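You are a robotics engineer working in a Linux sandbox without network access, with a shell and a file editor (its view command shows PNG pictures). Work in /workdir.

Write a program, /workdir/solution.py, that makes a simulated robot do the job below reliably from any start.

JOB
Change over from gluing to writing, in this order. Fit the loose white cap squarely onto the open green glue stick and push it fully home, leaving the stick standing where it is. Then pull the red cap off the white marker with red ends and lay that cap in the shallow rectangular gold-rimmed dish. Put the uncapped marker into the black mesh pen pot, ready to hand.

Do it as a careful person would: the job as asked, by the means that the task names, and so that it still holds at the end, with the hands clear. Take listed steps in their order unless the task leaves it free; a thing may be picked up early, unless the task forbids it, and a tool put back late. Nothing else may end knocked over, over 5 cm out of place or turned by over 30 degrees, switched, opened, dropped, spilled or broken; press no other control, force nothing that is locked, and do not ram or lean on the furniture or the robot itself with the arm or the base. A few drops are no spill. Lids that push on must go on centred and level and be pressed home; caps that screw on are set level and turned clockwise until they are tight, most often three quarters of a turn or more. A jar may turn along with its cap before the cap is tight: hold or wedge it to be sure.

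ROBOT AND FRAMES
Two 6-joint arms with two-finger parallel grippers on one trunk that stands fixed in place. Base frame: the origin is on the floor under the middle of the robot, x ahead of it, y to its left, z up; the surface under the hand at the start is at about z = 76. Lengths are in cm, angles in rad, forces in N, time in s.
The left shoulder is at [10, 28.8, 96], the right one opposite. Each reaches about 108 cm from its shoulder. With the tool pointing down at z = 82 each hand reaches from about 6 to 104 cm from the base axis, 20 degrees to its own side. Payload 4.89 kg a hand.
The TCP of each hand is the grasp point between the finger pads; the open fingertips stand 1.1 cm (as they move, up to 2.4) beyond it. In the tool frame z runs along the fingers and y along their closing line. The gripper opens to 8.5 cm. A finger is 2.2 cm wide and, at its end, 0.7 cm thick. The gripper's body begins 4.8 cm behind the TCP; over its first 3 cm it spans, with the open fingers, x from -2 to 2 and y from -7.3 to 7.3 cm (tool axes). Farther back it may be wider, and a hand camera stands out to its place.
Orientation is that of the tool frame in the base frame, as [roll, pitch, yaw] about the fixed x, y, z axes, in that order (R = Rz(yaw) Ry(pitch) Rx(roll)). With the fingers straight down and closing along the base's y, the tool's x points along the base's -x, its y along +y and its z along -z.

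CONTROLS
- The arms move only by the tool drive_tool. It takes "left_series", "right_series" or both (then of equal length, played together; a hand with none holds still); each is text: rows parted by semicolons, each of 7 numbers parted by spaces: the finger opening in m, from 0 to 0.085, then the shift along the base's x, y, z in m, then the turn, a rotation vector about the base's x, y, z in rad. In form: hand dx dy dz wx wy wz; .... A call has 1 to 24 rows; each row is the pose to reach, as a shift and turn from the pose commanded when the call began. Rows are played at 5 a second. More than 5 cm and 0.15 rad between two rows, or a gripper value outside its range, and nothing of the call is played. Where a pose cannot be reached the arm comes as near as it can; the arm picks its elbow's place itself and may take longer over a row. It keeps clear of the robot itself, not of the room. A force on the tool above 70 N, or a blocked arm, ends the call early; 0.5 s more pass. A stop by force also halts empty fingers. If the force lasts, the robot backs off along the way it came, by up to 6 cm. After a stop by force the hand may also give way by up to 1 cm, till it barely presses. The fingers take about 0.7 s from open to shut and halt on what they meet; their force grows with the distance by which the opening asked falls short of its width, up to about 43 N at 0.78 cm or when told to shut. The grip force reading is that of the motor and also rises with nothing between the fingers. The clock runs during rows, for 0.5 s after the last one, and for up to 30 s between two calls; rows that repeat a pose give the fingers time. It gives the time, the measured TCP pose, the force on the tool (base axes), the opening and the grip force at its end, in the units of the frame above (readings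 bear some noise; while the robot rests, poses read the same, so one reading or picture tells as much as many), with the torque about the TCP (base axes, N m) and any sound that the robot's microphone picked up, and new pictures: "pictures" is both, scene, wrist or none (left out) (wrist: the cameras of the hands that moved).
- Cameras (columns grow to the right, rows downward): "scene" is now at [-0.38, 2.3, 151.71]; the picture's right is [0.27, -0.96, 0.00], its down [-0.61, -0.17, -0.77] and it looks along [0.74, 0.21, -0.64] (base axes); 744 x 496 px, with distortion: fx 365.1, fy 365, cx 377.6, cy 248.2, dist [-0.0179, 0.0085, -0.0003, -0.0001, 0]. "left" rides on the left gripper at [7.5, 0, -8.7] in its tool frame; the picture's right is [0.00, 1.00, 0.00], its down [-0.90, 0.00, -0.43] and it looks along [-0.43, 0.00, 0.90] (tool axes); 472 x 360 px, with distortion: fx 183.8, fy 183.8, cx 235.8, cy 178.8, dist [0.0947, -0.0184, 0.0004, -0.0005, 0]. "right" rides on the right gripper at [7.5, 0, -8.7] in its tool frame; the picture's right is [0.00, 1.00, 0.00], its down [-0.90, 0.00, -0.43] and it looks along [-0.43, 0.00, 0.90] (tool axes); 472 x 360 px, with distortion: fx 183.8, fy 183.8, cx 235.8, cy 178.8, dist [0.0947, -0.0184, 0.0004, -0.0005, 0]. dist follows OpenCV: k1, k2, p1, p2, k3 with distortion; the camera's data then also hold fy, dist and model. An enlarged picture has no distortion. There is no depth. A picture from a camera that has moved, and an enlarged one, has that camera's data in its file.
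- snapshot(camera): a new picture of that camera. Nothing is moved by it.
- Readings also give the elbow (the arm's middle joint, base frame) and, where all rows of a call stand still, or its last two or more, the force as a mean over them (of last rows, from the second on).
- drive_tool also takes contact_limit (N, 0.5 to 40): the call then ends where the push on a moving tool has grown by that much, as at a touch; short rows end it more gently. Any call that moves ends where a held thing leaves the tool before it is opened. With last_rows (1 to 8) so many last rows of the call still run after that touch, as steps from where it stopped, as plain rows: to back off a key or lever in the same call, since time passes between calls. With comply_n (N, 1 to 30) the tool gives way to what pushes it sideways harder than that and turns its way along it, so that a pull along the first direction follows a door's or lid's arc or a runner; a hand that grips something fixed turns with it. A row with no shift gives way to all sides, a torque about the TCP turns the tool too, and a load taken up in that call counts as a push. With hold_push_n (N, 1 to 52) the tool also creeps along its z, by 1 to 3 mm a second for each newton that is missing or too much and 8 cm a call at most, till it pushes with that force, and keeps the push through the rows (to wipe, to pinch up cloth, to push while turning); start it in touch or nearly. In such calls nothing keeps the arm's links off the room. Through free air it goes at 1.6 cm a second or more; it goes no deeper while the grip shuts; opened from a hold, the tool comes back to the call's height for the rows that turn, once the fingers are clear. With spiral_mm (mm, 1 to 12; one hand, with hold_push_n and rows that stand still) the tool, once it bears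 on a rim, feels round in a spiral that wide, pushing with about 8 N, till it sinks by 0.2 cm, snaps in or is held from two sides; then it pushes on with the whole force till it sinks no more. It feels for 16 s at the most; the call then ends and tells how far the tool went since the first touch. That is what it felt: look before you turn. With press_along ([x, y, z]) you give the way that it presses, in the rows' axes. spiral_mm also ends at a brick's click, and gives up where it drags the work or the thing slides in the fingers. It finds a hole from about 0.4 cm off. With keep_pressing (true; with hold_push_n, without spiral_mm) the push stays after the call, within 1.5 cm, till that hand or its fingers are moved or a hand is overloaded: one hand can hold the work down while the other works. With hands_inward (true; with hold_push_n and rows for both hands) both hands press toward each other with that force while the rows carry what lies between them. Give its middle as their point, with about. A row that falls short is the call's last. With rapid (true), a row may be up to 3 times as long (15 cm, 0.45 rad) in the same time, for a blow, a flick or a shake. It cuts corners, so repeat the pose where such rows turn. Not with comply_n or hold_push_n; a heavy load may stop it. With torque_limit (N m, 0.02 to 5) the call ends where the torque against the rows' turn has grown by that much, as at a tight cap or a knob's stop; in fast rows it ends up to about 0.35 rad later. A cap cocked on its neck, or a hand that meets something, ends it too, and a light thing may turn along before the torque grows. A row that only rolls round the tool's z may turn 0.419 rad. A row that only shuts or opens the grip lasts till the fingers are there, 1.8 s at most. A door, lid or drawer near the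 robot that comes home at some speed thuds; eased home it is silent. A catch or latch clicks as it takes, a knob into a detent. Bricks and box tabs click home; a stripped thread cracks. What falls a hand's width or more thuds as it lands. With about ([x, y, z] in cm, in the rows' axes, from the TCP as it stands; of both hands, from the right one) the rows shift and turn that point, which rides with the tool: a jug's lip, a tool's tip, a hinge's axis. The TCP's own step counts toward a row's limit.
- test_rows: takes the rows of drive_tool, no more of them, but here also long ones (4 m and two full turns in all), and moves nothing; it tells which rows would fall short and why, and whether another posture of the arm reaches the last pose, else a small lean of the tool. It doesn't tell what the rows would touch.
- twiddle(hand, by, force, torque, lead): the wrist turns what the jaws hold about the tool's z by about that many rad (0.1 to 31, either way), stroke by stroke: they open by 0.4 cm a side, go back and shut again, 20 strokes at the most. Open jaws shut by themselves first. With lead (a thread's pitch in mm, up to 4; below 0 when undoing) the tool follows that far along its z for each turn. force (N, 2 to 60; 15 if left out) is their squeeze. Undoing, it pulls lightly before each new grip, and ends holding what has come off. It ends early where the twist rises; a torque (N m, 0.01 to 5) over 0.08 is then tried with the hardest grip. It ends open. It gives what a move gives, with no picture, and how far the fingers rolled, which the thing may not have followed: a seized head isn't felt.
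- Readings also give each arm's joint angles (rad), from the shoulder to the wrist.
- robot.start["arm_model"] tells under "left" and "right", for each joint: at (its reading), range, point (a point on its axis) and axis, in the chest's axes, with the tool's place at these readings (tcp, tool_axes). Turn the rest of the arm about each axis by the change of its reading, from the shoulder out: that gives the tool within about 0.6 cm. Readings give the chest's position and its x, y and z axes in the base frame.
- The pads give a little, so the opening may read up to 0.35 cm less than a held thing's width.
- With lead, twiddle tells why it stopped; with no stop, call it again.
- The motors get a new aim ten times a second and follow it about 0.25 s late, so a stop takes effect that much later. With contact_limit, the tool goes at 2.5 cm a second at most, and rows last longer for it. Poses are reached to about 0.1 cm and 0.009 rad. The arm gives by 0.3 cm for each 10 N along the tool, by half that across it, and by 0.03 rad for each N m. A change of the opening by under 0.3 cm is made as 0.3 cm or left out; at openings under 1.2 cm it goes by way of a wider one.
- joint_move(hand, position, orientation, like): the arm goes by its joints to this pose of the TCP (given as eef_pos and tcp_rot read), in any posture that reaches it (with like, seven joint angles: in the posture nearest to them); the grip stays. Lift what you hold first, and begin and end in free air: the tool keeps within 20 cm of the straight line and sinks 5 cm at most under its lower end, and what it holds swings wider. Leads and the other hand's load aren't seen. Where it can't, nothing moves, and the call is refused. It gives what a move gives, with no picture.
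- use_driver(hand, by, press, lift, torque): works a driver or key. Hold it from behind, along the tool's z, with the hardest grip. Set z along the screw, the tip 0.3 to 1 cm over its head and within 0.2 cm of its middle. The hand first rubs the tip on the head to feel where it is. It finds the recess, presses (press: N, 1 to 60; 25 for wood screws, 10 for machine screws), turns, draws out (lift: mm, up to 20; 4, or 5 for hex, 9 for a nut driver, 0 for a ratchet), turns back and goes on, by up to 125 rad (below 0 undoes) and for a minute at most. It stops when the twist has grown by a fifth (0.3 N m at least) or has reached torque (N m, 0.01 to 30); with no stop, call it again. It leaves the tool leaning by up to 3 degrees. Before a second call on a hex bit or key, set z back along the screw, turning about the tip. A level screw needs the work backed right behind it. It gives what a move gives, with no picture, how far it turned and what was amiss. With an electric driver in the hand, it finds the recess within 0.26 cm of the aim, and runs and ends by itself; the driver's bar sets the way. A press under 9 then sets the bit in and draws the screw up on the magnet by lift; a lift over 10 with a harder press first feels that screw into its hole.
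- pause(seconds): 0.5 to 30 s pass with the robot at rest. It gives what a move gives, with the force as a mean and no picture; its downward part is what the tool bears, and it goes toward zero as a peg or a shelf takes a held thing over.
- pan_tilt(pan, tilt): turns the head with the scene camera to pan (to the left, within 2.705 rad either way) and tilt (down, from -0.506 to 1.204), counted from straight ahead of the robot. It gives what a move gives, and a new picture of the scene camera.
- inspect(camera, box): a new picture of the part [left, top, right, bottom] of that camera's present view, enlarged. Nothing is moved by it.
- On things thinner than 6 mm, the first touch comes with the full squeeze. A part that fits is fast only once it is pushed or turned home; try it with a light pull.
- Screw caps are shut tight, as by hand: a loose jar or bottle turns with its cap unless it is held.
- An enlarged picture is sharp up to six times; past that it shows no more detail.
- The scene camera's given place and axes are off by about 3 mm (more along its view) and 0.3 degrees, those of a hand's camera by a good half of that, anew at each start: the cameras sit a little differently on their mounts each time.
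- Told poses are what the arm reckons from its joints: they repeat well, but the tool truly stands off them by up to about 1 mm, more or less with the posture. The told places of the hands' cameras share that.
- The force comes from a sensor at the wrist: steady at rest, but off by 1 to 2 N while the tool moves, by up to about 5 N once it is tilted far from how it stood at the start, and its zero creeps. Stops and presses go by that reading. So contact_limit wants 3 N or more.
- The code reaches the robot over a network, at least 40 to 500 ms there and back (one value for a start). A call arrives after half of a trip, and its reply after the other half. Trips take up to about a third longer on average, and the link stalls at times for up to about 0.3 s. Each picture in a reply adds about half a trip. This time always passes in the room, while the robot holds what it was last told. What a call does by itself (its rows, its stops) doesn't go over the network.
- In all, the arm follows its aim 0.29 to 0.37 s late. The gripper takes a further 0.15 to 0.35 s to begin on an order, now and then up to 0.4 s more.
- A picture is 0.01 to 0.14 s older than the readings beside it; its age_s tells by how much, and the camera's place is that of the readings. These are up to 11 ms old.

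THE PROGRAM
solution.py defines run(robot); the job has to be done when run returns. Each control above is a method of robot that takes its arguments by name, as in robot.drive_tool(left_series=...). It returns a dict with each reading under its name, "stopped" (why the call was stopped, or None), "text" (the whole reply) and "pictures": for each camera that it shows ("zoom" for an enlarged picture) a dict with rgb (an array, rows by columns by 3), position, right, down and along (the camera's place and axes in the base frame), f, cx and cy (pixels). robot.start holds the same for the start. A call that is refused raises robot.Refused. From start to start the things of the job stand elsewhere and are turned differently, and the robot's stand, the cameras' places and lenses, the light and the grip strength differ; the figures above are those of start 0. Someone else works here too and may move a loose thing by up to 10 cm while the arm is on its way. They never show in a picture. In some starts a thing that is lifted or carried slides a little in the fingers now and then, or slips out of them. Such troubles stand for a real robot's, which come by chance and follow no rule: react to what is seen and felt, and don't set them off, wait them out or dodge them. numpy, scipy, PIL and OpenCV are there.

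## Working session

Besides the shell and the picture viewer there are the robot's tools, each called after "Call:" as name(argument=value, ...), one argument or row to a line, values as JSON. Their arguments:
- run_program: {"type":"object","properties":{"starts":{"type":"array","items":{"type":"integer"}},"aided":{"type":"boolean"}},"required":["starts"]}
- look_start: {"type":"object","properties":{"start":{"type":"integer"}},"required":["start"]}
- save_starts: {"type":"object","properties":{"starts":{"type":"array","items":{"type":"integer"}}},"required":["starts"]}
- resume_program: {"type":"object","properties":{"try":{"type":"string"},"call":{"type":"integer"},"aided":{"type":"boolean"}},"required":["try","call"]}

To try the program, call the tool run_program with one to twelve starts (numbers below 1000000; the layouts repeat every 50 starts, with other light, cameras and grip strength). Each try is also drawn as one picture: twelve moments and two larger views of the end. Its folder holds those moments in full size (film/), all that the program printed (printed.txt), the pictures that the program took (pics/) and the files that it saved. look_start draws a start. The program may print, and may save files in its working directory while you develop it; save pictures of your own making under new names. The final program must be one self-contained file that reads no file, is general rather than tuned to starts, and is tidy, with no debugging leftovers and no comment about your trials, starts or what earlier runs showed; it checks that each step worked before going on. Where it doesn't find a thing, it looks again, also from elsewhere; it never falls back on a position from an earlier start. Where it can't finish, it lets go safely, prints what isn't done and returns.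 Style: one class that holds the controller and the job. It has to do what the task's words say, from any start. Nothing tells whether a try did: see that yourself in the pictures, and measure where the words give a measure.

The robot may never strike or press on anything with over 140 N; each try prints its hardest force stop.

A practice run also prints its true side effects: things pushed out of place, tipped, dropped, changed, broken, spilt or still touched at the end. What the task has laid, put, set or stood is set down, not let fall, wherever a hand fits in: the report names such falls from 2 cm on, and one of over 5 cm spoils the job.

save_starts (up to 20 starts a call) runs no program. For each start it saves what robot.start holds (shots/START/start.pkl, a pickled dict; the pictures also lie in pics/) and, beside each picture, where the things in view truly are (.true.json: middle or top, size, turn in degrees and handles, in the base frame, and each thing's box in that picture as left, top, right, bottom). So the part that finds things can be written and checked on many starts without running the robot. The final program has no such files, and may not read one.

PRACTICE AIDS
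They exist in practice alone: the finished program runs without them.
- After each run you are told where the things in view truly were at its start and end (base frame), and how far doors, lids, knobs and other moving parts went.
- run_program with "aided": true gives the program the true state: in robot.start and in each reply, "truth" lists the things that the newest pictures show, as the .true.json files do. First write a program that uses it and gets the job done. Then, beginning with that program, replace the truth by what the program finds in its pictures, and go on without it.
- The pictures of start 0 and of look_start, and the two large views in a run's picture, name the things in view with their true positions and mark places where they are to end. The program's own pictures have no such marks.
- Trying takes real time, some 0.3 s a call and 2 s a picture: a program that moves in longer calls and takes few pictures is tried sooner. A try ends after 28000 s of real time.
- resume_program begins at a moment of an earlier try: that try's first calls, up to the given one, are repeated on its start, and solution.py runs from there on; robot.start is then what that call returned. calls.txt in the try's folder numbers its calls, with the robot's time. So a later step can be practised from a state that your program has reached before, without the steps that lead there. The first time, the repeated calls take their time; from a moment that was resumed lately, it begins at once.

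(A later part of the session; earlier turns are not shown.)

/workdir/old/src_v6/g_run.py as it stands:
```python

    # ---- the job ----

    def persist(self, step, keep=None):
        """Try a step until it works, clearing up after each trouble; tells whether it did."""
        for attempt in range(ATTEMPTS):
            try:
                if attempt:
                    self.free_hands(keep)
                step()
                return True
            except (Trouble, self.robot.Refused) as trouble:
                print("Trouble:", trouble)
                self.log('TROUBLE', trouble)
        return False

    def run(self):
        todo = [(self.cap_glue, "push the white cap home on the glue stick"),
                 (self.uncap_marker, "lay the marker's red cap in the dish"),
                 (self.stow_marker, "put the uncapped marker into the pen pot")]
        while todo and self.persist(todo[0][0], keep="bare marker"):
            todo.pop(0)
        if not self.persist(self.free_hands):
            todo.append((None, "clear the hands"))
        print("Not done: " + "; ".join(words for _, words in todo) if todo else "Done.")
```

```bash
cd /workdir && cat src/d_grip.py src/e_glue.py src/g_run.py
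```

```text
    # ---- picking up and setting down ----

    def room_for(self, hand, pose, opening, skip=()):
        """The arm's clearance on the way down to a pose; None where it does not reach."""
        angles = [self.solve(hand, pose[0] + rise * Z, pose[1], 0.25) for rise in (0, 4, HOVER)]
        if any(q is None for q in angles):
            return None
        spheres = np.vstack([self.arm_spheres(hand, q, opening) for q in angles])
        return min(self.clearance(spheres, skip), self.clearance(spheres[spheres[:, 3] > 1.5], skip, TABLE + 0.7))

    def best_pose(self, offers, opening, skip=()):
        """Of (hand, pose, cost) offers, the hand and the pose with room enough and the least cost."""
        best = None
        for hand, pose, cost in sorted(offers, key=lambda offer: offer[2]):
            if best is not None and 2.0 - cost <= best[0]:
                break
            room = self.room_for(hand, pose, opening, skip)
            if room is not None and room > 0.1:
                merit = min(room, 2.0) - cost - 0.1 * abs(self.solve(hand, *pose)[5] - self.joints(hand)[5])
                if best is None or merit > best[0]:
                    best = merit, hand, pose
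        if best is None:
            raise Trouble("there is no room for a hand")
        return best[1:]

    @staticmethod
    def rod_grip(rod, spot, lean, side, tip_below):
        """Grip from above on a level rod, spot cm from its tail, the fingers leaning along it."""
        up, _, way = rod[1].T
        z = np.sin(lean) * way - np.cos(lean) * up
        past = (tip_below - 1.1 * abs(np.sin(lean))) / np.cos(lean)
        return rod[0] + spot * way + (past - FINGERTIP) * z, frame(z, side * way)

    def take(self, hand, name, pose):
        """Shut the fingers on a thing at this pose and note how it then lies between them."""
        if not -0.7 < self.fingers(hand, 0) - 2 * KINDS[name].radius < 0.45:
            raise Trouble("the fingers did not get the %s" % name)
        self.things.pop(name, None)
        self.note_hold(hand, name, pose)

    def release(self, hand, opening):
        self.held.pop(hand, None)
        self.fingers(hand, opening)

    def in_hand(self, hand):
        """Pose of what a hand holds."""
        return compose(self.pose(hand), self.held[hand][1])

    def tool_for(self, hand, pose):
        """Tool pose that brings what a hand holds to this pose."""
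        return compose(pose, inverse(self.held[hand][1]))

    def pick(self, name, offers, opening):
        """Pick a thing up by the best of the grips that offers() gives for where it lies; gives the hand."""
        hand, (p, R) = self.best_pose(offers(), opening, [name])
        for _ in range(4):
            self.park(OTHER[hand])
            self.opening[hand] = opening
            self.travel(hand, p + HOVER * Z, R)
            for other in list(self.things):
                if other != name and self.clearance(beads(p, p, 8, 1), set(self.things) - {other}) < 0:
                    self.spot(other, hand)
            moved, looked = self.confirm(name, hand), hand
            hand, (p, R) = self.best_pose(offers(), opening, [name])
            if moved < 2.5 and hand == looked:
                break
        else:
            raise Trouble("the %s does not stay in one place" % name)
        self.travel(hand, p + HOVER * Z, R)
        if self.move(hand, p, R, step=1.0, contact_limit=6, may_stop=True)["stopped"]:
            if self.pose(hand)[0][2] > p[2] + 0.9:
                raise Trouble("the fingers met something on the way to the %s" % name)
            self.shift(hand, 0.35 * Z)
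        self.take(hand, name, self.things[name])
        self.shift(hand, HOVER * Z, step=2.0)
        return hand

    def feel_down(self, hand, p, R, above, below):
        """Go straight down toward a pose, slowly near it, until something is felt; gives how far above it."""
        reply = self.move(hand, p + above * Z, R, step=1.0, contact_limit=5, may_stop=True)
        if not reply["stopped"]:
            reply = self.move(hand, p - below * Z, R, step=0.2, contact_limit=4, may_stop=True)
        return self.pose(hand)[0][2] - p[2] if reply["stopped"] else -np.inf

    def bare_spots(self):
        """Places that both arms reach where the head's camera saw nothing but the table's wood."""
        tones = self.classify("scene", self.head)["tones"]
        for x, y in itertools.product(range(50, 70, 4), range(-24, 40, 8)):
            around = self.pixels(tones, project(self.head, [x, y, TABLE] + np.vstack([3 * RING, 6 * RING])))
            if np.mean((np.hypot(*(around[:, :2] - WOOD).T) < 0.12) & (np.abs(around[:, 2]) < 0.35)) > 0.9:
                yield np.array([x, y, TABLE])

    def set_down(self, hand, *postures):
        """Put what a hand holds on a free spot, with the first of these axes that has room, turned as suits."""
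        name, here = self.held[hand][0], self.in_hand(hand)[0]
        kind, offers = KINDS[name], []
        for (rank, axes), spot, way in itertools.product(enumerate(postures), self.bare_spots(), RING[::2]):
            R = turn(azimuth(way) * Z) @ axes
            height = TABLE - self.outline(name, (np.zeros(3), R))[:, 2].min()
            crowding = max(0, 6 + kind.length / 2 - self.clearance(beads(spot, spot, 0, 1)))
            offers.append((hand, self.tool_for(hand, (at_height(spot - kind.length / 2 * R[:, 2], height), R)),
                           3 * rank + 0.2 * crowding + 0.02 * np.linalg.norm(spot - here) + 0.02 * abs(spot[1])))
        self.place(hand, *self.best_pose(offers, 2 * kind.radius + 1.6)[1])

    def place(self, hand, p, R):
        """Lower what a hand holds to the table, which it meets at this pose of the tool, and let go."""
        name, hold = self.held[hand]
        self.travel(hand, p + 7 * Z, R)
        self.feel_down(hand, p, R, 1.2, 0.8)
        foot, axes = compose((p, R), hold)
        if name != "lid":
            foot, axes = at_height(foot, KINDS[name].postures[0][0]), frame(heading(azimuth(axes[:, 2])), Z)
        self.things[name] = foot, axes
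        self.release(hand, 2 * KINDS[name].radius + 1.6)
        self.shift(hand, HOVER * Z, step=2.0)

    def put_back(self, hand):
        """Set down what a hand holds in the posture that has the fingers steepest; a marker's tail stays raised."""
        name, (_, axes) = self.held[hand]
        way = axes[:, 2]
        down = max([np.cross(way, Y), np.cross(Y, way)] + [way, -way] * (name == "lid"), key=lambda v: v[2])
        slopes = (0.0, 0.2) if down[2] > 0.6 else (0.2, 0.35, 0.6)
        self.set_down(hand, *[frame(-down - slope * way, Y).T @ axes for slope in slopes])

    def free_hands(self, keep=()):
        """Take the hands away from whatever they are at, and set down what they hold but for the things to keep."""
        holders = list(self.held)[:2 if any(name == "cap" for name, _ in self.held.values()) else 1]
        for hand in HANDS:
            if hand not in holders:
                self.release(hand, min(8.5, self.last[hand + "_width"] + 2))
                self.withdraw(hand)
        for hand in holders:
            self.park(OTHER[hand])
            self.rise(hand)
            if self.held[hand][0] not in keep:
                self.put_back(hand)
                self.park(hand)

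    # ---- the glue stick ----

    def lid_grips(self):
        """Grips from above on a lid with its mouth down; else leaning ones, to give it a quarter turn."""
        foot, axes = self.things["lid"]
        for hand in HANDS:
            cost = 0.01 * np.linalg.norm(foot - self.shoulder(hand))
            if axes[2, 2] > 0.5:
                over_stick = self.solve(hand, self.things["stick"][0] + 18 * Z, frame(-Z, -X), 0.25)
                for way in RING:
                    yield hand, (foot + (LID_H + 0.2) * Z, frame(-Z, way)), cost + 5 * (over_stick is None)
                continue
            for back in RING if axes[2, 2] < -0.5 else [axes[:, 2]]:
                for lean, side, extra in ((0.93, Z, 0.0), (0.64, -Z, 0.8)):
                    z = -np.sin(lean) * back - np.cos(lean) * Z
                    yield hand, (foot + LID_H / 2 * axes[:, 2] + (0.5 - FINGERTIP) * z, frame(z, side)), cost + extra

    def pick_lid(self):
        """Pick the lid up with its mouth down, righting it first if need be; gives the hand."""
        for _ in range(6):
            hand = self.pick("lid", self.lid_grips, 5.0)
            axes, z = self.in_hand(hand)[1], self.pose(hand)[1][:, 2]
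            if axes[2, 2] < 0.5:
                self.set_down(hand, turn(np.pi / 2 * unit(np.cross(Z, z))) @ axes)
            elif self.solve(hand, self.things["stick"][0] + 18 * Z, frame(-Z, -X), 0.25) is None:
                self.set_down(hand, axes)
            else:
                return hand
        raise Trouble("the lid cannot be stood on its mouth")

    def aim_lid(self, hand):
        """Hold the lid over the glue, in line with the stick; gives the tool's pose with the lid on its seat."""
        for _ in range(6):
            seat = self.things["stick"][0] + SEAT * Z
            p, R = self.tool_for(hand, (seat, self.in_hand(hand)[1]))
            if np.linalg.norm(p + 6 * Z - self.pose(hand)[0]) > 3:
                offers = [(hand, self.tool_for(hand, (seat, frame(Z, way))), 0.0) for way in RING]
                _, (p, R) = self.best_pose(offers, 4.0, ["stick"])
                self.travel(hand, p + 6 * Z, R)
            else:
                self.move(hand, p + 6 * Z, R, step=1.0)
            lid, stick = self.outline("lid", self.in_hand(hand)), self.things["stick"]
            picture = self.look(hand, np.vstack([lid, self.outline("stick", stick)]))
            stick, quality, _ = self.fit("stick", stick, [picture], hidden=[lid])
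            if quality < KINDS["stick"].least_match:
                self.confirm("stick", hand)
                continue
            self.things["stick"] = stick
            self.check_lid(hand, picture)
            self.dev_aim(hand, self.in_hand(hand), stick, quality, 0)
            if np.hypot(*(stick[0] - self.in_hand(hand)[0])[:2]) < 0.2:
                return self.tool_for(hand, (stick[0] + SEAT * Z, self.in_hand(hand)[1]))
        raise Trouble("the lid does not come in line with the stick")

    def press(self, hand, force):
        self.play({hand: [self.pose(hand)] * 8}, hold_push_n=force, may_stop=True)

    def seat_lid(self, hand):
        for aside in (0 * Y, Y, -Y, X, -X):
            p, R = self.aim_lid(hand)
            height = self.feel_down(hand, p + 0.15 * R @ aside, R, 2.2, 0.6)
            self.log('touch %.2f' % height, self.last[hand + '_wrist_force'])
            if -0.6 < height < 0.6:
                break
            self.shift(hand, 4 * Z, step=1.0)
        else:
            raise Trouble("the lid does not go onto the stick")
        self.things["capped stick"] = self.things.pop("stick")
        self.heard = ""
        self.press(hand, 24)
        self.log('pushed %.2f' % (self.pose(hand)[0][2] - p[2]), self.last[hand + '_wrist_force'], self.T.get('glue stick cap', {}).get('centre'), self.T.get('glue stick', {}).get('centre'))
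        self.release(hand, 4.0)
        self.shift(hand, 6 * Z, step=1.5)
        self.confirm("capped stick", hand)

    def press_lid(self):
        """Push the lid home from above with shut fingers, and check that its top is as low as it should be."""
        hand = self.look_closely("capped stick")
        top = self.things["capped stick"][0] + (CAPPED_H + FINGERTIP) * Z
        _, (p, R) = self.best_pose([(hand, (top, frame(-Z, way)), 0.0) for way in RING], 0.0, ["capped stick"])
        self.opening[hand] = 0.0
        self.travel(hand, p + 4 * Z, R)
        height = self.feel_down(hand, p, R, 1.2, 0.5)
        if not np.isfinite(height):
            del self.things["capped stick"]
            raise Trouble("the lid is not on the stick")
        if height < 1.0:
            self.press(hand, 28)
            self.shift(hand, 1.5 * Z, step=0.5)
            height = self.feel_down(hand, p, R, 1.0, 0.5)
        self.log('top %.2f' % height)
        self.shift(hand, 5 * Z, step=1.5)
        if abs(height) > 0.2:
            raise Trouble("the lid is not home")

    def cap_glue(self):
        if "capped stick" not in self.things:
            self.survey("stick", "marker", "pot", "lid")
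            self.seat_lid(self.pick_lid())
        if "snap" not in self.heard:
            self.press_lid()

    # ---- the job ----

    def persist(self, step, keep=()):
        """Try a step until it works, clearing up after each trouble; tells whether it did."""
        for attempt in range(ATTEMPTS):
            try:
                if attempt:
                    self.free_hands(keep)
                step()
                return True
            except (Trouble, self.robot.Refused) as trouble:
                print("Trouble:", trouble)
                self.log('TROUBLE', trouble)
        return False

    def run(self):
        todo = [(self.cap_glue, "push the white cap home on the glue stick"),
                (self.uncap_marker, "lay the marker's red cap in the dish"),
                (self.stow_marker, "put the uncapped marker into the pen pot")]
        while todo and self.persist(todo[0][0], keep=("bare marker", "pencil")):
            todo.pop(0)
        if not self.persist(self.free_hands):
            todo.append((None, "clear the hands"))
        print("Not done: " + "; ".join(words for _, words in todo) if todo else "Done.")
```

```bash
cd /workdir && cat src/f_marker.py
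```

```text
    # ---- the marker, from hand to hand ----

    def clash(self, one, two):
        """Whether two hands with these poses would be in each other's way."""
        hands = [self.hand_spheres(None, *pose, 3.4) for pose in (one, two)]
        return self.apart(*(spheres[spheres[:, 3] > 1.5] for spheres in hands)) < 1.1

    def rod_grips(self, name, rod):
        """Grips from above on a lying marker or pencil at this pose, and their costs."""
        spots, radius = np.arange(5, 8.6 if name == "bare marker" else 12.1, 0.5), min(KINDS[name].radius, MARKER_R)
        for spot, lean, side in itertools.product(spots, (0, -0.35, -0.7, 0.35, 0.5, 0.7), (1, -1)):
            cost = 0.08 * abs(spot - KINDS[name].length / 2) + max(-lean, 4 * lean) + 0.5 * (side < 0)
            yield self.rod_grip(rod, spot, lean, side, radius - 0.1), cost

    def giving_grips(self, name, taker, grip):
        """Offers to pick up a rod, best those that leave this grip free for the taker."""
        for pose, cost in self.rod_grips(name, self.things[name]):
            yield OTHER[taker], pose, cost + 6 * self.clash(pose, compose(self.things[name], grip))
            yield taker, pose, cost + 6

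    def meeting(self, tail_hand, visits):
        """A level pose for the marker in free air, where each hand reaches these poses in the marker's frame."""
        for z, x, y, angle in itertools.product((93, 99, 105), (56, 62, 50), (-6, 0, -12), (0.8, 1.1, 0.5)):
            marker = np.array([x, y * INWARD[tail_hand], z]), frame(heading(angle * INWARD[tail_hand]), Z)
            angles = [[self.solve(hand, *compose(marker, visit), 0.3) for visit in visits[hand]] for hand in HANDS]
            if all(q is not None and abs(q[5]) < 2.98 for q in angles[0] + angles[1]):
                arms = [np.vstack([self.arm_spheres(hand, q, 3.4) for q in qs]) for hand, qs in zip(HANDS, angles)]
                if (self.clearance(np.vstack(arms), floor=TABLE + 3) > 3
                        and self.apart(*(arm[arm[:, 3] > 1.5] for arm in arms)) > 0.8):
                    return marker
        raise Trouble("there is no place for the hands to meet")

    def hand_over(self, giver, tail_hand, grip, *later):
        """Pass the marker to the other hand, which takes this grip; the giver is to reach the later ones."""
        taker, name = OTHER[giver], self.held[giver][0]
        away = compose(grip, (-6 * Z, np.eye(3)))
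        self.check_marker(giver)
        marker = self.meeting(tail_hand, {giver: [inverse(self.held[giver][1]), *later], taker: [grip, away]})
        self.log('meeting', marker[0], marker[1][:, 2])
        self.travel(giver, *self.tool_for(giver, marker))
        if self.check_marker(giver) > 0.5:
            self.move(giver, *self.tool_for(giver, marker))
        self.opening[taker] = 3.4
        self.travel(taker, *compose(self.in_hand(giver), away))
        for _ in range(3):
            self.move(taker, *compose(self.in_hand(giver), grip), step=1.5)
            self.take(taker, name, self.in_hand(giver))
            self.check_marker(taker)
            if np.linalg.norm(self.held[taker][1][0] - inverse(grip)[0]) < (0.2 if taker == tail_hand else 0.7):
                break
            self.held[giver] = name, compose(inverse(self.pose(giver)), self.in_hand(taker))
            self.release(taker, 3.4)
        else:
            raise Trouble("the %s hand gets no good hold of the %s" % (taker, name))
        self.release(giver, 3.4)

    @staticmethod
    def tail_grip(bite, dip):
        """Grip on a rod's last bite cm, in its own frame, with the fingers dip steeper than it."""
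        R = turn(-dip * Y)
        return bite * Z - R @ [0.6, 0, FINGERTIP], R

    def take_by_tail(self, name, hand, grip):
        """Bring a lying rod into this hand, by way of the other one; gives that one's grip on a marker's cap."""
        for _ in range(3):
            giver = self.pick(name, lambda: self.giving_grips(name, hand, grip), 3.4)
            rod = self.held[giver][1]
            if giver != hand and not self.clash(inverse(rod), grip):
                cap_grip = self.rod_grip(ORIGIN, 11.5, 0, np.sign(rod[1][0, 2]), CAP_R)
                self.hand_over(giver, hand, grip, cap_grip)
                return cap_grip
            self.set_down(giver, frame(X, Z))
        raise Trouble("the %s cannot be brought into the %s hand" % (name, hand))

    def gap(self, holder):
        """How far the other hand has drawn the cap off the marker in this one."""
        tail, axes = self.in_hand(holder)
        return (self.in_hand(OTHER[holder])[0] - tail) @ axes[:, 2]

    def pull_cap(self, holder, cap_grip):
        """Pull the cap off with the free hand; that keeps it for the pencil, or leaves it hanging on the nose."""
        puller = OTHER[holder]
        self.check_marker(holder)
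        marker = self.in_hand(holder)
        way = marker[1][:, 2]
        self.move(puller, *compose(marker, cap_grip), step=2.0)
        self.take(puller, "marker", marker)
        self.heard = ""
        self.shift(puller, 0.9 * way, step=0.3)
        if "pop" not in self.heard:
            raise Trouble("the cap did not come off")
        self.marker = "bare marker"
        self.held[holder] = self.marker, self.held[holder][1]
        if self.pencil_place:
            self.held[puller] = "cap", compose(self.held[puller][1], (BARREL_END * Z, np.eye(3)))
            self.cap_loose = True
            self.shift(puller, 6 * way, step=1.0)
            return
        for _ in range(6):
            if abs(GAP - self.gap(holder)) < 0.04:
                break
            self.shift(puller, (GAP - self.gap(holder)) * way)
        self.dev_gap(holder, 'after')
        self.release(puller, 3.6)
        self.withdraw(puller)

    def thread_cap(self):
        """Take the carrier and the loose cap from the table, and slip the cap onto the carrier's point."""
        name, hand, grip = self.carrier
        giver, self.cap_loose = OTHER[hand], True
        self.free_hands()
        self.survey("capped stick", "pot", "dish", *sorted({"bare marker", name}), "cap")
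        self.take_by_tail(name, hand, grip)
        self.withdraw(giver)
        self.pick("cap", lambda: [(giver, self.rod_grip(self.things["cap"], 2.0, 0, side, CAP_R - 0.1), -side)
                                  for side in (1, -1)], 3.6)
        mouth = PENCIL_L - 2.2 if name == "pencil" else BARREL_END + GAP
        before, on = (compose((at * Z, np.eye(3)), inverse(self.held[giver][1])) for at in (mouth + 5, mouth))
        rod = self.meeting(hand, {hand: [inverse(self.held[hand][1])], giver: [before, on]})
        self.park(giver)
        self.travel(hand, *self.tool_for(hand, rod))
        self.check_marker(hand)
        self.travel(giver, *compose(self.in_hand(hand), before))
        self.dev_thread(hand)
        if self.move(giver, *compose(self.in_hand(hand), on), step=0.4, contact_limit=5, may_stop=True)["stopped"]:
            self.move(giver, *compose(self.in_hand(hand), before))
            self.held[giver] = "cap", compose(self.held[giver][1], (CAP_L * Z, frame(-Z, X)))
            raise Trouble("the cap does not go onto the %s with that end" % name)
        self.dev_thread(hand)
        self.cap_loose = False
        self.release(giver, 3.6)
        self.withdraw(giver)

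    def return_pencil(self):
        def offers():
            for (pose, cost), (home, _) in zip(*(self.rod_grips("pencil", rod) for rod in (self.things["pencil"], self.pencil_place))):
                yield from ((hand, pose, cost) for hand in HANDS if (self.room_for(hand, home, 3.4, ["pencil"]) or 0) > 0.3)

        self.free_hands()
        self.survey("capped stick", "pot", "bare marker", "pencil")
        hand = self.pick("pencil", offers, 3.4)
        self.check_marker(hand)
        self.place(hand, *self.tool_for(hand, self.pencil_place))
        if self.confirm("pencil", hand) > 3:
            raise Trouble("the pencil is not back in its place")
        self.pencil_place = None

    # ---- the dish ----

    @staticmethod
    def nib(name, pose):
        return pose[0] + KINDS[name].length * pose[1][:, 2]

    def reach(self, lane, depth, height, aside=0.0, level=False):
        """Joint angles that bring the nib this far past the dish's rim or as near as may be, and that depth."""
        R = turn(level * lane.slope * np.cross(lane.way, Z)) @ lane.axes
        start = at_height(lane.entry + aside * INWARD[lane.hand] * np.cross(Z, lane.way), height) - R @ lane.nib
        near, far, trial, found = depth - 25, depth, depth, None
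        while far - near > 0.02:
            q = self.solve(lane.hand, start + trial * lane.way, R, 0.06)
            near, far, found = (near, trial, found) if q is None else (trial, far, q)
            trial = (near + far) / 2
        if found is None:
            raise Trouble("the dish is out of reach")
        return found, near

    @staticmethod
    def stripping_height(lane, depth):
        """The nib's height at which the rod clears the dish's rim and the cap does not."""
        return DISH_RIM + lane.radius + 0.18 - depth * np.tan(lane.slope)

    def lane_room(self, lane, angles):
        """The arm's least clearance at these joint angles, not counting the fingertips and the marker."""
        spheres = np.vstack([self.arm_spheres(lane.hand, q, 1.4) for q in angles])
        return self.clearance(spheres[spheres[:, 3] > 1.5], ["dish", "marker"], CLUTTER)

    def lane(self, hand, name, hold):
        """The best clear way into the dish's near corner for a rod held so, and its merit."""
        centre, axes = self.things["dish"]
        entry = centre + axes[:, :2] @ (np.sign([-axes[0, 0], -INWARD[hand] * axes[1, 1]]) * (DISH_HALF - [0, 2.2]))
        bearing, way, best = self.outward(hand, entry), hold[1][:, 2], (None, -np.inf)
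        for slope in np.radians(np.arange(8, 23)):
            z = heading(bearing, slope + np.arcsin(way[0]))
            R = turn(-0.15 * INWARD[hand] * z) @ frame(z, Z)
            lane = Lane(hand, self.nib(name, hold), KINDS[name].radius, entry, heading(bearing), R, slope)
            height = self.stripping_height(lane, 0)
            depth = self.reach(lane, DEEP, height)[1]
            merit = min(depth, DEEP - 0.3) - max(0.26 - slope, 6 * (slope - 0.26))
            if depth > 0.3 and merit > best[1]:
                places = [(depth, self.stripping_height(lane, depth)), (-1, height), *((-1, 83.5, v) for v in VIEWS)]
                if self.lane_room(lane, [self.reach(lane, *place)[0] for place in places]) > 0.6:
                    best = lane, merit
        return best

    def choose_carrier(self):
        """The rod, the hand and the grip on the rod's tail that bring the cap into the dish; the marker if it will do."""
        for name in ("bare marker", "pencil"):
            offers = [(self.lane(hand, name, inverse(self.tail_grip(bite, dip)))[1] + 0.2 * (bite - dip), hand, bite, dip)
                      for hand in HANDS for bite in (0.6, 1.2, 1.8) for dip in (0.35, 0.45, 0.55)]
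            merit, hand, bite, dip = max(offers)
            self.log('hold', max(offers))
            if np.isfinite(merit):
                return name, hand, self.tail_grip(bite, dip)
        raise Trouble("the dish is out of reach")

    def glide(self, lane, *places, step=0.5):
        """Lead the nib through these places (depth, height, aside) of a lane."""
        angles = [self.joints(lane.hand)] + [self.reach(lane, *place)[0] for place in places]
        passed = [q for a, b in zip(angles, angles[1:]) for q in np.linspace(a, b, 6)[1:]]
        self.log('glide room %.1f' % self.lane_room(lane, passed)) if self.lane_room(lane, passed) < 0.6 else 0
        if self.lane_room(lane, passed) < -0.3:
            raise Trouble("the %s arm has no room at the dish" % lane.hand)
        self.play({lane.hand: [pose for a, b in zip(angles, angles[1:]) for pose in self.arc(lane.hand, a, b, step)]})

    def inset(self, point):
        """How far a point is inside of the dish's outer edge, seen from above."""
        centre, axes = self.things["dish"]
        beyond = np.abs((point - centre) @ axes[:, :2]) - DISH_HALF + DISH_CORNER
        return DISH_CORNER - np.linalg.norm(np.maximum(beyond, 0)) - min(beyond.max(), 0)

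    def best_lane(self, hand):
        lane, _ = self.lane(hand, *self.held[hand])
        if lane is None:
            raise Trouble("the dish is out of reach")
        return lane

    def approach_dish(self, hand):
        """Carry the marker, level so that the cap stays on, to a place from which the camera sees the dish."""
        lane = self.best_lane(hand)
        for height in range(84, 102, 2):
            q = self.reach(lane, -2, height, 2, level=True)[0]
            if self.clearance(self.arm_spheres(hand, q), floor=CLUTTER) > 2:
                break
        self.log('hover', height)
        self.travel(hand, *self.chain(hand, q)[:2], step=3.0, swivel=0.1)
        return lane

    def carries_cap(self, hand):
        """Whether the cap hangs on the nose: then far more red shows round the nib than the nose has."""
        nib = self.nib(self.held[hand][0], self.in_hand(hand))
        picture = self.look(hand, nib + 3 * RING)
        self.keep('nose', items=[('bare marker', self.in_hand(hand))])
        square = np.array(list(itertools.product(steps(0.1, 14), steps(0.1, 10), [0])))
        points = nib + square @ frame(nib - picture["position"], Z).T
        area = 0.01 * np.sum(self.pixels(picture["colours"]["red"], project(picture, points)) > 0)
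        self.log('nose %.2f' % area)
        return area > 1.4

    def strip_cap(self, lane, lower):
        """Rest the cap in the dish and draw the nose out of it."""
        depth = self.reach(lane, DEEP, self.stripping_height(lane, 0))[1]
        self.log('lane', np.degrees(lane.slope), depth, lane.entry, lane.nib)
        self.glide(lane, (-1, 84), (depth, 84), step=1.0)
        if self.confirm("dish", lane.hand) > 1.0:
            raise Trouble("the dish has moved")
        self.glide(lane, (depth, 80.5), step=1.0)
        self.dev_state(lane, 'over')
        self.glide(lane, *[(at, self.stripping_height(lane, at) - lower) for at in (depth, -1)], (-1.5, 81))
        self.dev_state(lane, 'stripped')
        self.glide(lane, (-1, 83.5, VIEWS[0]), step=1.5)

    def view_dish(self, hand, points):
        """A picture in which the held marker and the dish's near wall count neither for nor against the cap."""
        picture, (centre, axes) = self.look(hand, points), self.things["dish"]
        red = picture["colours"]["red"]
        least = np.full_like(red, -1)
        for rim, value in (np.vstack([dish_rim(0.1), dish_rim() - 1.5 * Z]), 0), (dish_rim(-0.5), -1):
            self.paint(least, project(picture, centre + rim @ axes.T), value)
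        np.maximum(red, least, out=red)
        (tail, axes), rod = self.in_hand(hand), drum("red", 0, KINDS[self.held[hand][0]].length + 1, 0.75)
        self.paint(red, project(picture, tail + rod.outline @ axes.T), 0)
        return picture

    def see_cap(self, lane):
        """The cap's pose in or at the dish, from two pictures."""
        spot = lane.entry + 2.5 * lane.way
        for height, span in ((83.5, 6), (87, 11)):
            pictures = []
            for aside in VIEWS:
                self.glide(lane, (-1, height, aside), step=1.5)
                self.confirm("dish", lane.hand)
                pictures.append(self.view_dish(lane.hand, spot + span * RING))
            zone, eye = np.add.outer(spot[:2], [-span - 1, span + 1]).ravel(), pictures[0]["position"]
            fits = [self.fit("cap", compose((p + rise * unit(eye - p), R), end), pictures, (X, Y, Z), (Z, R[:, 1]))
                    for p, R in self.candidates("cap", pictures[0], zone, (), 2) for rise in (0.0, 0.8, 1.8)
                    for end in (ORIGIN, (CAP_L * Z, frame(-Z, X)))]
            self.keep_pair(pictures, lane)
            fits = [fit for fit in fits if fit[1] > KINDS["cap"].least_match]
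            if fits:
                self.dev_cap(max(fits, key=lambda fit: fit[2]))
                return max(fits, key=lambda fit: fit[2])[0]
        raise Trouble("the red cap is not to be seen at the dish")

    def nudge_cap(self, lane, lip, way, higher):
        """Put the nib on the lower lip of the leaning cap's mouth and walk that over the rim."""
        ahead, across, low = heading(azimuth(way)), INWARD[lane.hand] * np.cross(Z, lane.way), DISH_RIM + 0.3
        drop = max(0.0, lip[2] - low)
        end = at_height(lip + (1.8 * drop + 1.3) * ahead, low)
        points = np.array([lip - 0.9 * way, lip, at_height(lip + 1.8 * drop * ahead, low), end]) - lane.entry
        places = [(point @ lane.way, DISH_RIM + point[2] + higher, point @ across) for point in points]
        depth, aside = self.reach(lane, *places[-1])[1], places[-1][2]
        self.glide(lane, (places[0][0], 82, places[0][2]), places[0], step=1.0)
        self.dev_state(lane, 'before')
        self.glide(lane, *places[1:], step=0.25)
        self.dev_state(lane, 'pushed')
        self.glide(lane, (depth, low + 0.35, aside), (places[0][0] - 0.3, low + 0.9, places[0][2]), (-1.5, 82))
        self.dev_state(lane, 'after')

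    def lay_cap(self, hand):
        """Leave the cap in the dish, and see to it that it lies there and does not lean on the rim."""
        lane = self.approach_dish(hand)
        for lower in (0, 0.15, 0.3):
            if not self.pencil_place:
                self.check_marker(hand)
            if not self.carries_cap(hand):
                break
            self.confirm("dish", hand)
            lane = self.best_lane(hand)
            self.strip_cap(lane, lower)
        for higher in (0, -0.15, 0.15, -0.3, None):
            mouth, axes = self.see_cap(lane)
            lip = mouth - (CAP_BORE - 0.12) * frame(axes[:, 2], Z)[:, 0]
            self.log('lip', lip, self.inset(lip))
            if lip[2] < DISH_RIM - 0.2 or not -1.0 < self.inset(lip) < 1.3 or higher is None:
                break
            self.check_marker(hand)
            self.nudge_cap(lane._replace(nib=self.nib(*self.held[hand])), lip, axes[:, 2], higher)
        middle = mouth + CAP_L / 2 * axes[:, 2]
        self.log('inset %.2f' % self.inset(middle), middle)
        if self.inset(middle) < 0.7 or middle[2] > DISH_RIM + 0.7:
            raise Trouble("the red cap is not in the dish")

    def uncap_marker(self):
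        if self.marker == "marker":
            self.survey("capped stick", "pot", "dish", "marker")
            for name in ("capped stick", "pot", "dish"):
                self.look_closely(name)
            name, hand, grip = self.carrier = self.choose_carrier()
            self.pencil_place = None
            if name == "pencil":
                self.locate(name)
                self.look_closely(name)
                self.pencil_place = self.things[name]
            self.pull_cap(hand, self.take_by_tail("marker", hand, grip))
        if self.cap_loose or not self.held:
            self.thread_cap()
        self.lay_cap(*self.held)

    # ---- the pen pot ----

    def pot_offers(self, hand):
        """Tool poses that stand the held marker in the pot, clear of its rim."""
        floor, down = self.things["pot"][0] + POT_FLOOR * Z, np.sign(self.held[hand][1][1][2, 2])
        for slope, way, spin in itertools.product((0.15, 0.32, 0.5), RING[::2], RING[::2]):
            up = unit(Z + slope * way)
            marker = floor - 4.5 * slope * way + (down > 0) * MARKER_L * up, frame(-down * up, spin)
            pose = self.tool_for(hand, marker)
            if self.solve(hand, *pose, 0.25) is not None:
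                spheres = self.hand_spheres(hand, *pose, 3.0)
                x, y, z = (spheres[:, :3] - self.things["pot"][0]).T
                gap = np.min(np.hypot(np.hypot(x, y) - POT_R, np.maximum(z - POT_H, 0)) - spheres[:, 3])
                if gap > 0.5:
                    yield hand, pose, max(0, 1.5 - gap) + slope

    def marker_in_pot(self):
        """Whether one of the marker's red ends shows in the pot's mouth."""
        hand = self.look_closely("pot")
        mouth = self.things["pot"][0] + np.vstack([POT_R * RING + POT_H * Z, (POT_R + 1) * RING + MARKER_L * Z])
        picture = self.look(hand, mouth)
        inside = np.zeros(picture["rgb"].shape[:2], np.uint8)
        self.paint(inside, project(picture, mouth), 1)
        self.keep('pot', items=[('pot', self.things['pot'])]); self.log('in pot %.4f' % np.mean(picture["colours"]["red"][inside > 0] > 0.5))
        return np.mean(picture["colours"]["red"][inside > 0] > 0.5) > 0.004

    def stand_in_pot(self, hand):
        for _ in range(4):
            _, (p, R) = self.best_pose(self.pot_offers(hand), 3.0, ["pot"])
            self.travel(hand, p + HOVER * Z, R)
            if max(self.check_marker(hand), self.confirm("pot", hand)) < 0.6:
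                break
        _, (p, R) = self.best_pose(self.pot_offers(hand), 3.0, ["pot"])
        self.travel(hand, p + HOVER * Z, R)
        height = self.feel_down(hand, p, R, 1.5, 0.8)
        self.log('pot floor %.2f' % height, R[:, 2])
        if height > 1.5 or self.confirm("pot", hand) > 1.5:
            raise Trouble("the marker did not go into the pot")
        self.release(hand, 3.0)
        self.shift(hand, HOVER * Z, step=2.0)

    def stow_marker(self):
        if self.pencil_place:
            self.return_pencil()
        if not self.held:
            self.survey("capped stick", "pot")
            if self.marker_in_pot():
                return
            self.survey("capped stick", "pot", self.marker)
            hand = "left" if self.things["pot"][0][1] > 0 else "right"
            self.take_by_tail(self.marker, hand, self.tail_grip(1.5, 0.4))
            self.withdraw(OTHER[hand])
        (hand,) = self.held
        if not any(self.room_for(hand, pose, 3.0, ["pot"]) for _, pose, _ in self.pot_offers(hand)):
            self.hand_over(hand, hand, self.rod_grip(ORIGIN, 7.7, -0.9, -1, 0.6))
            self.withdraw(hand)
        self.stand_in_pot(*self.held)
        if not self.marker_in_pot():
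            raise Trouble("the marker is not in the pot")
```

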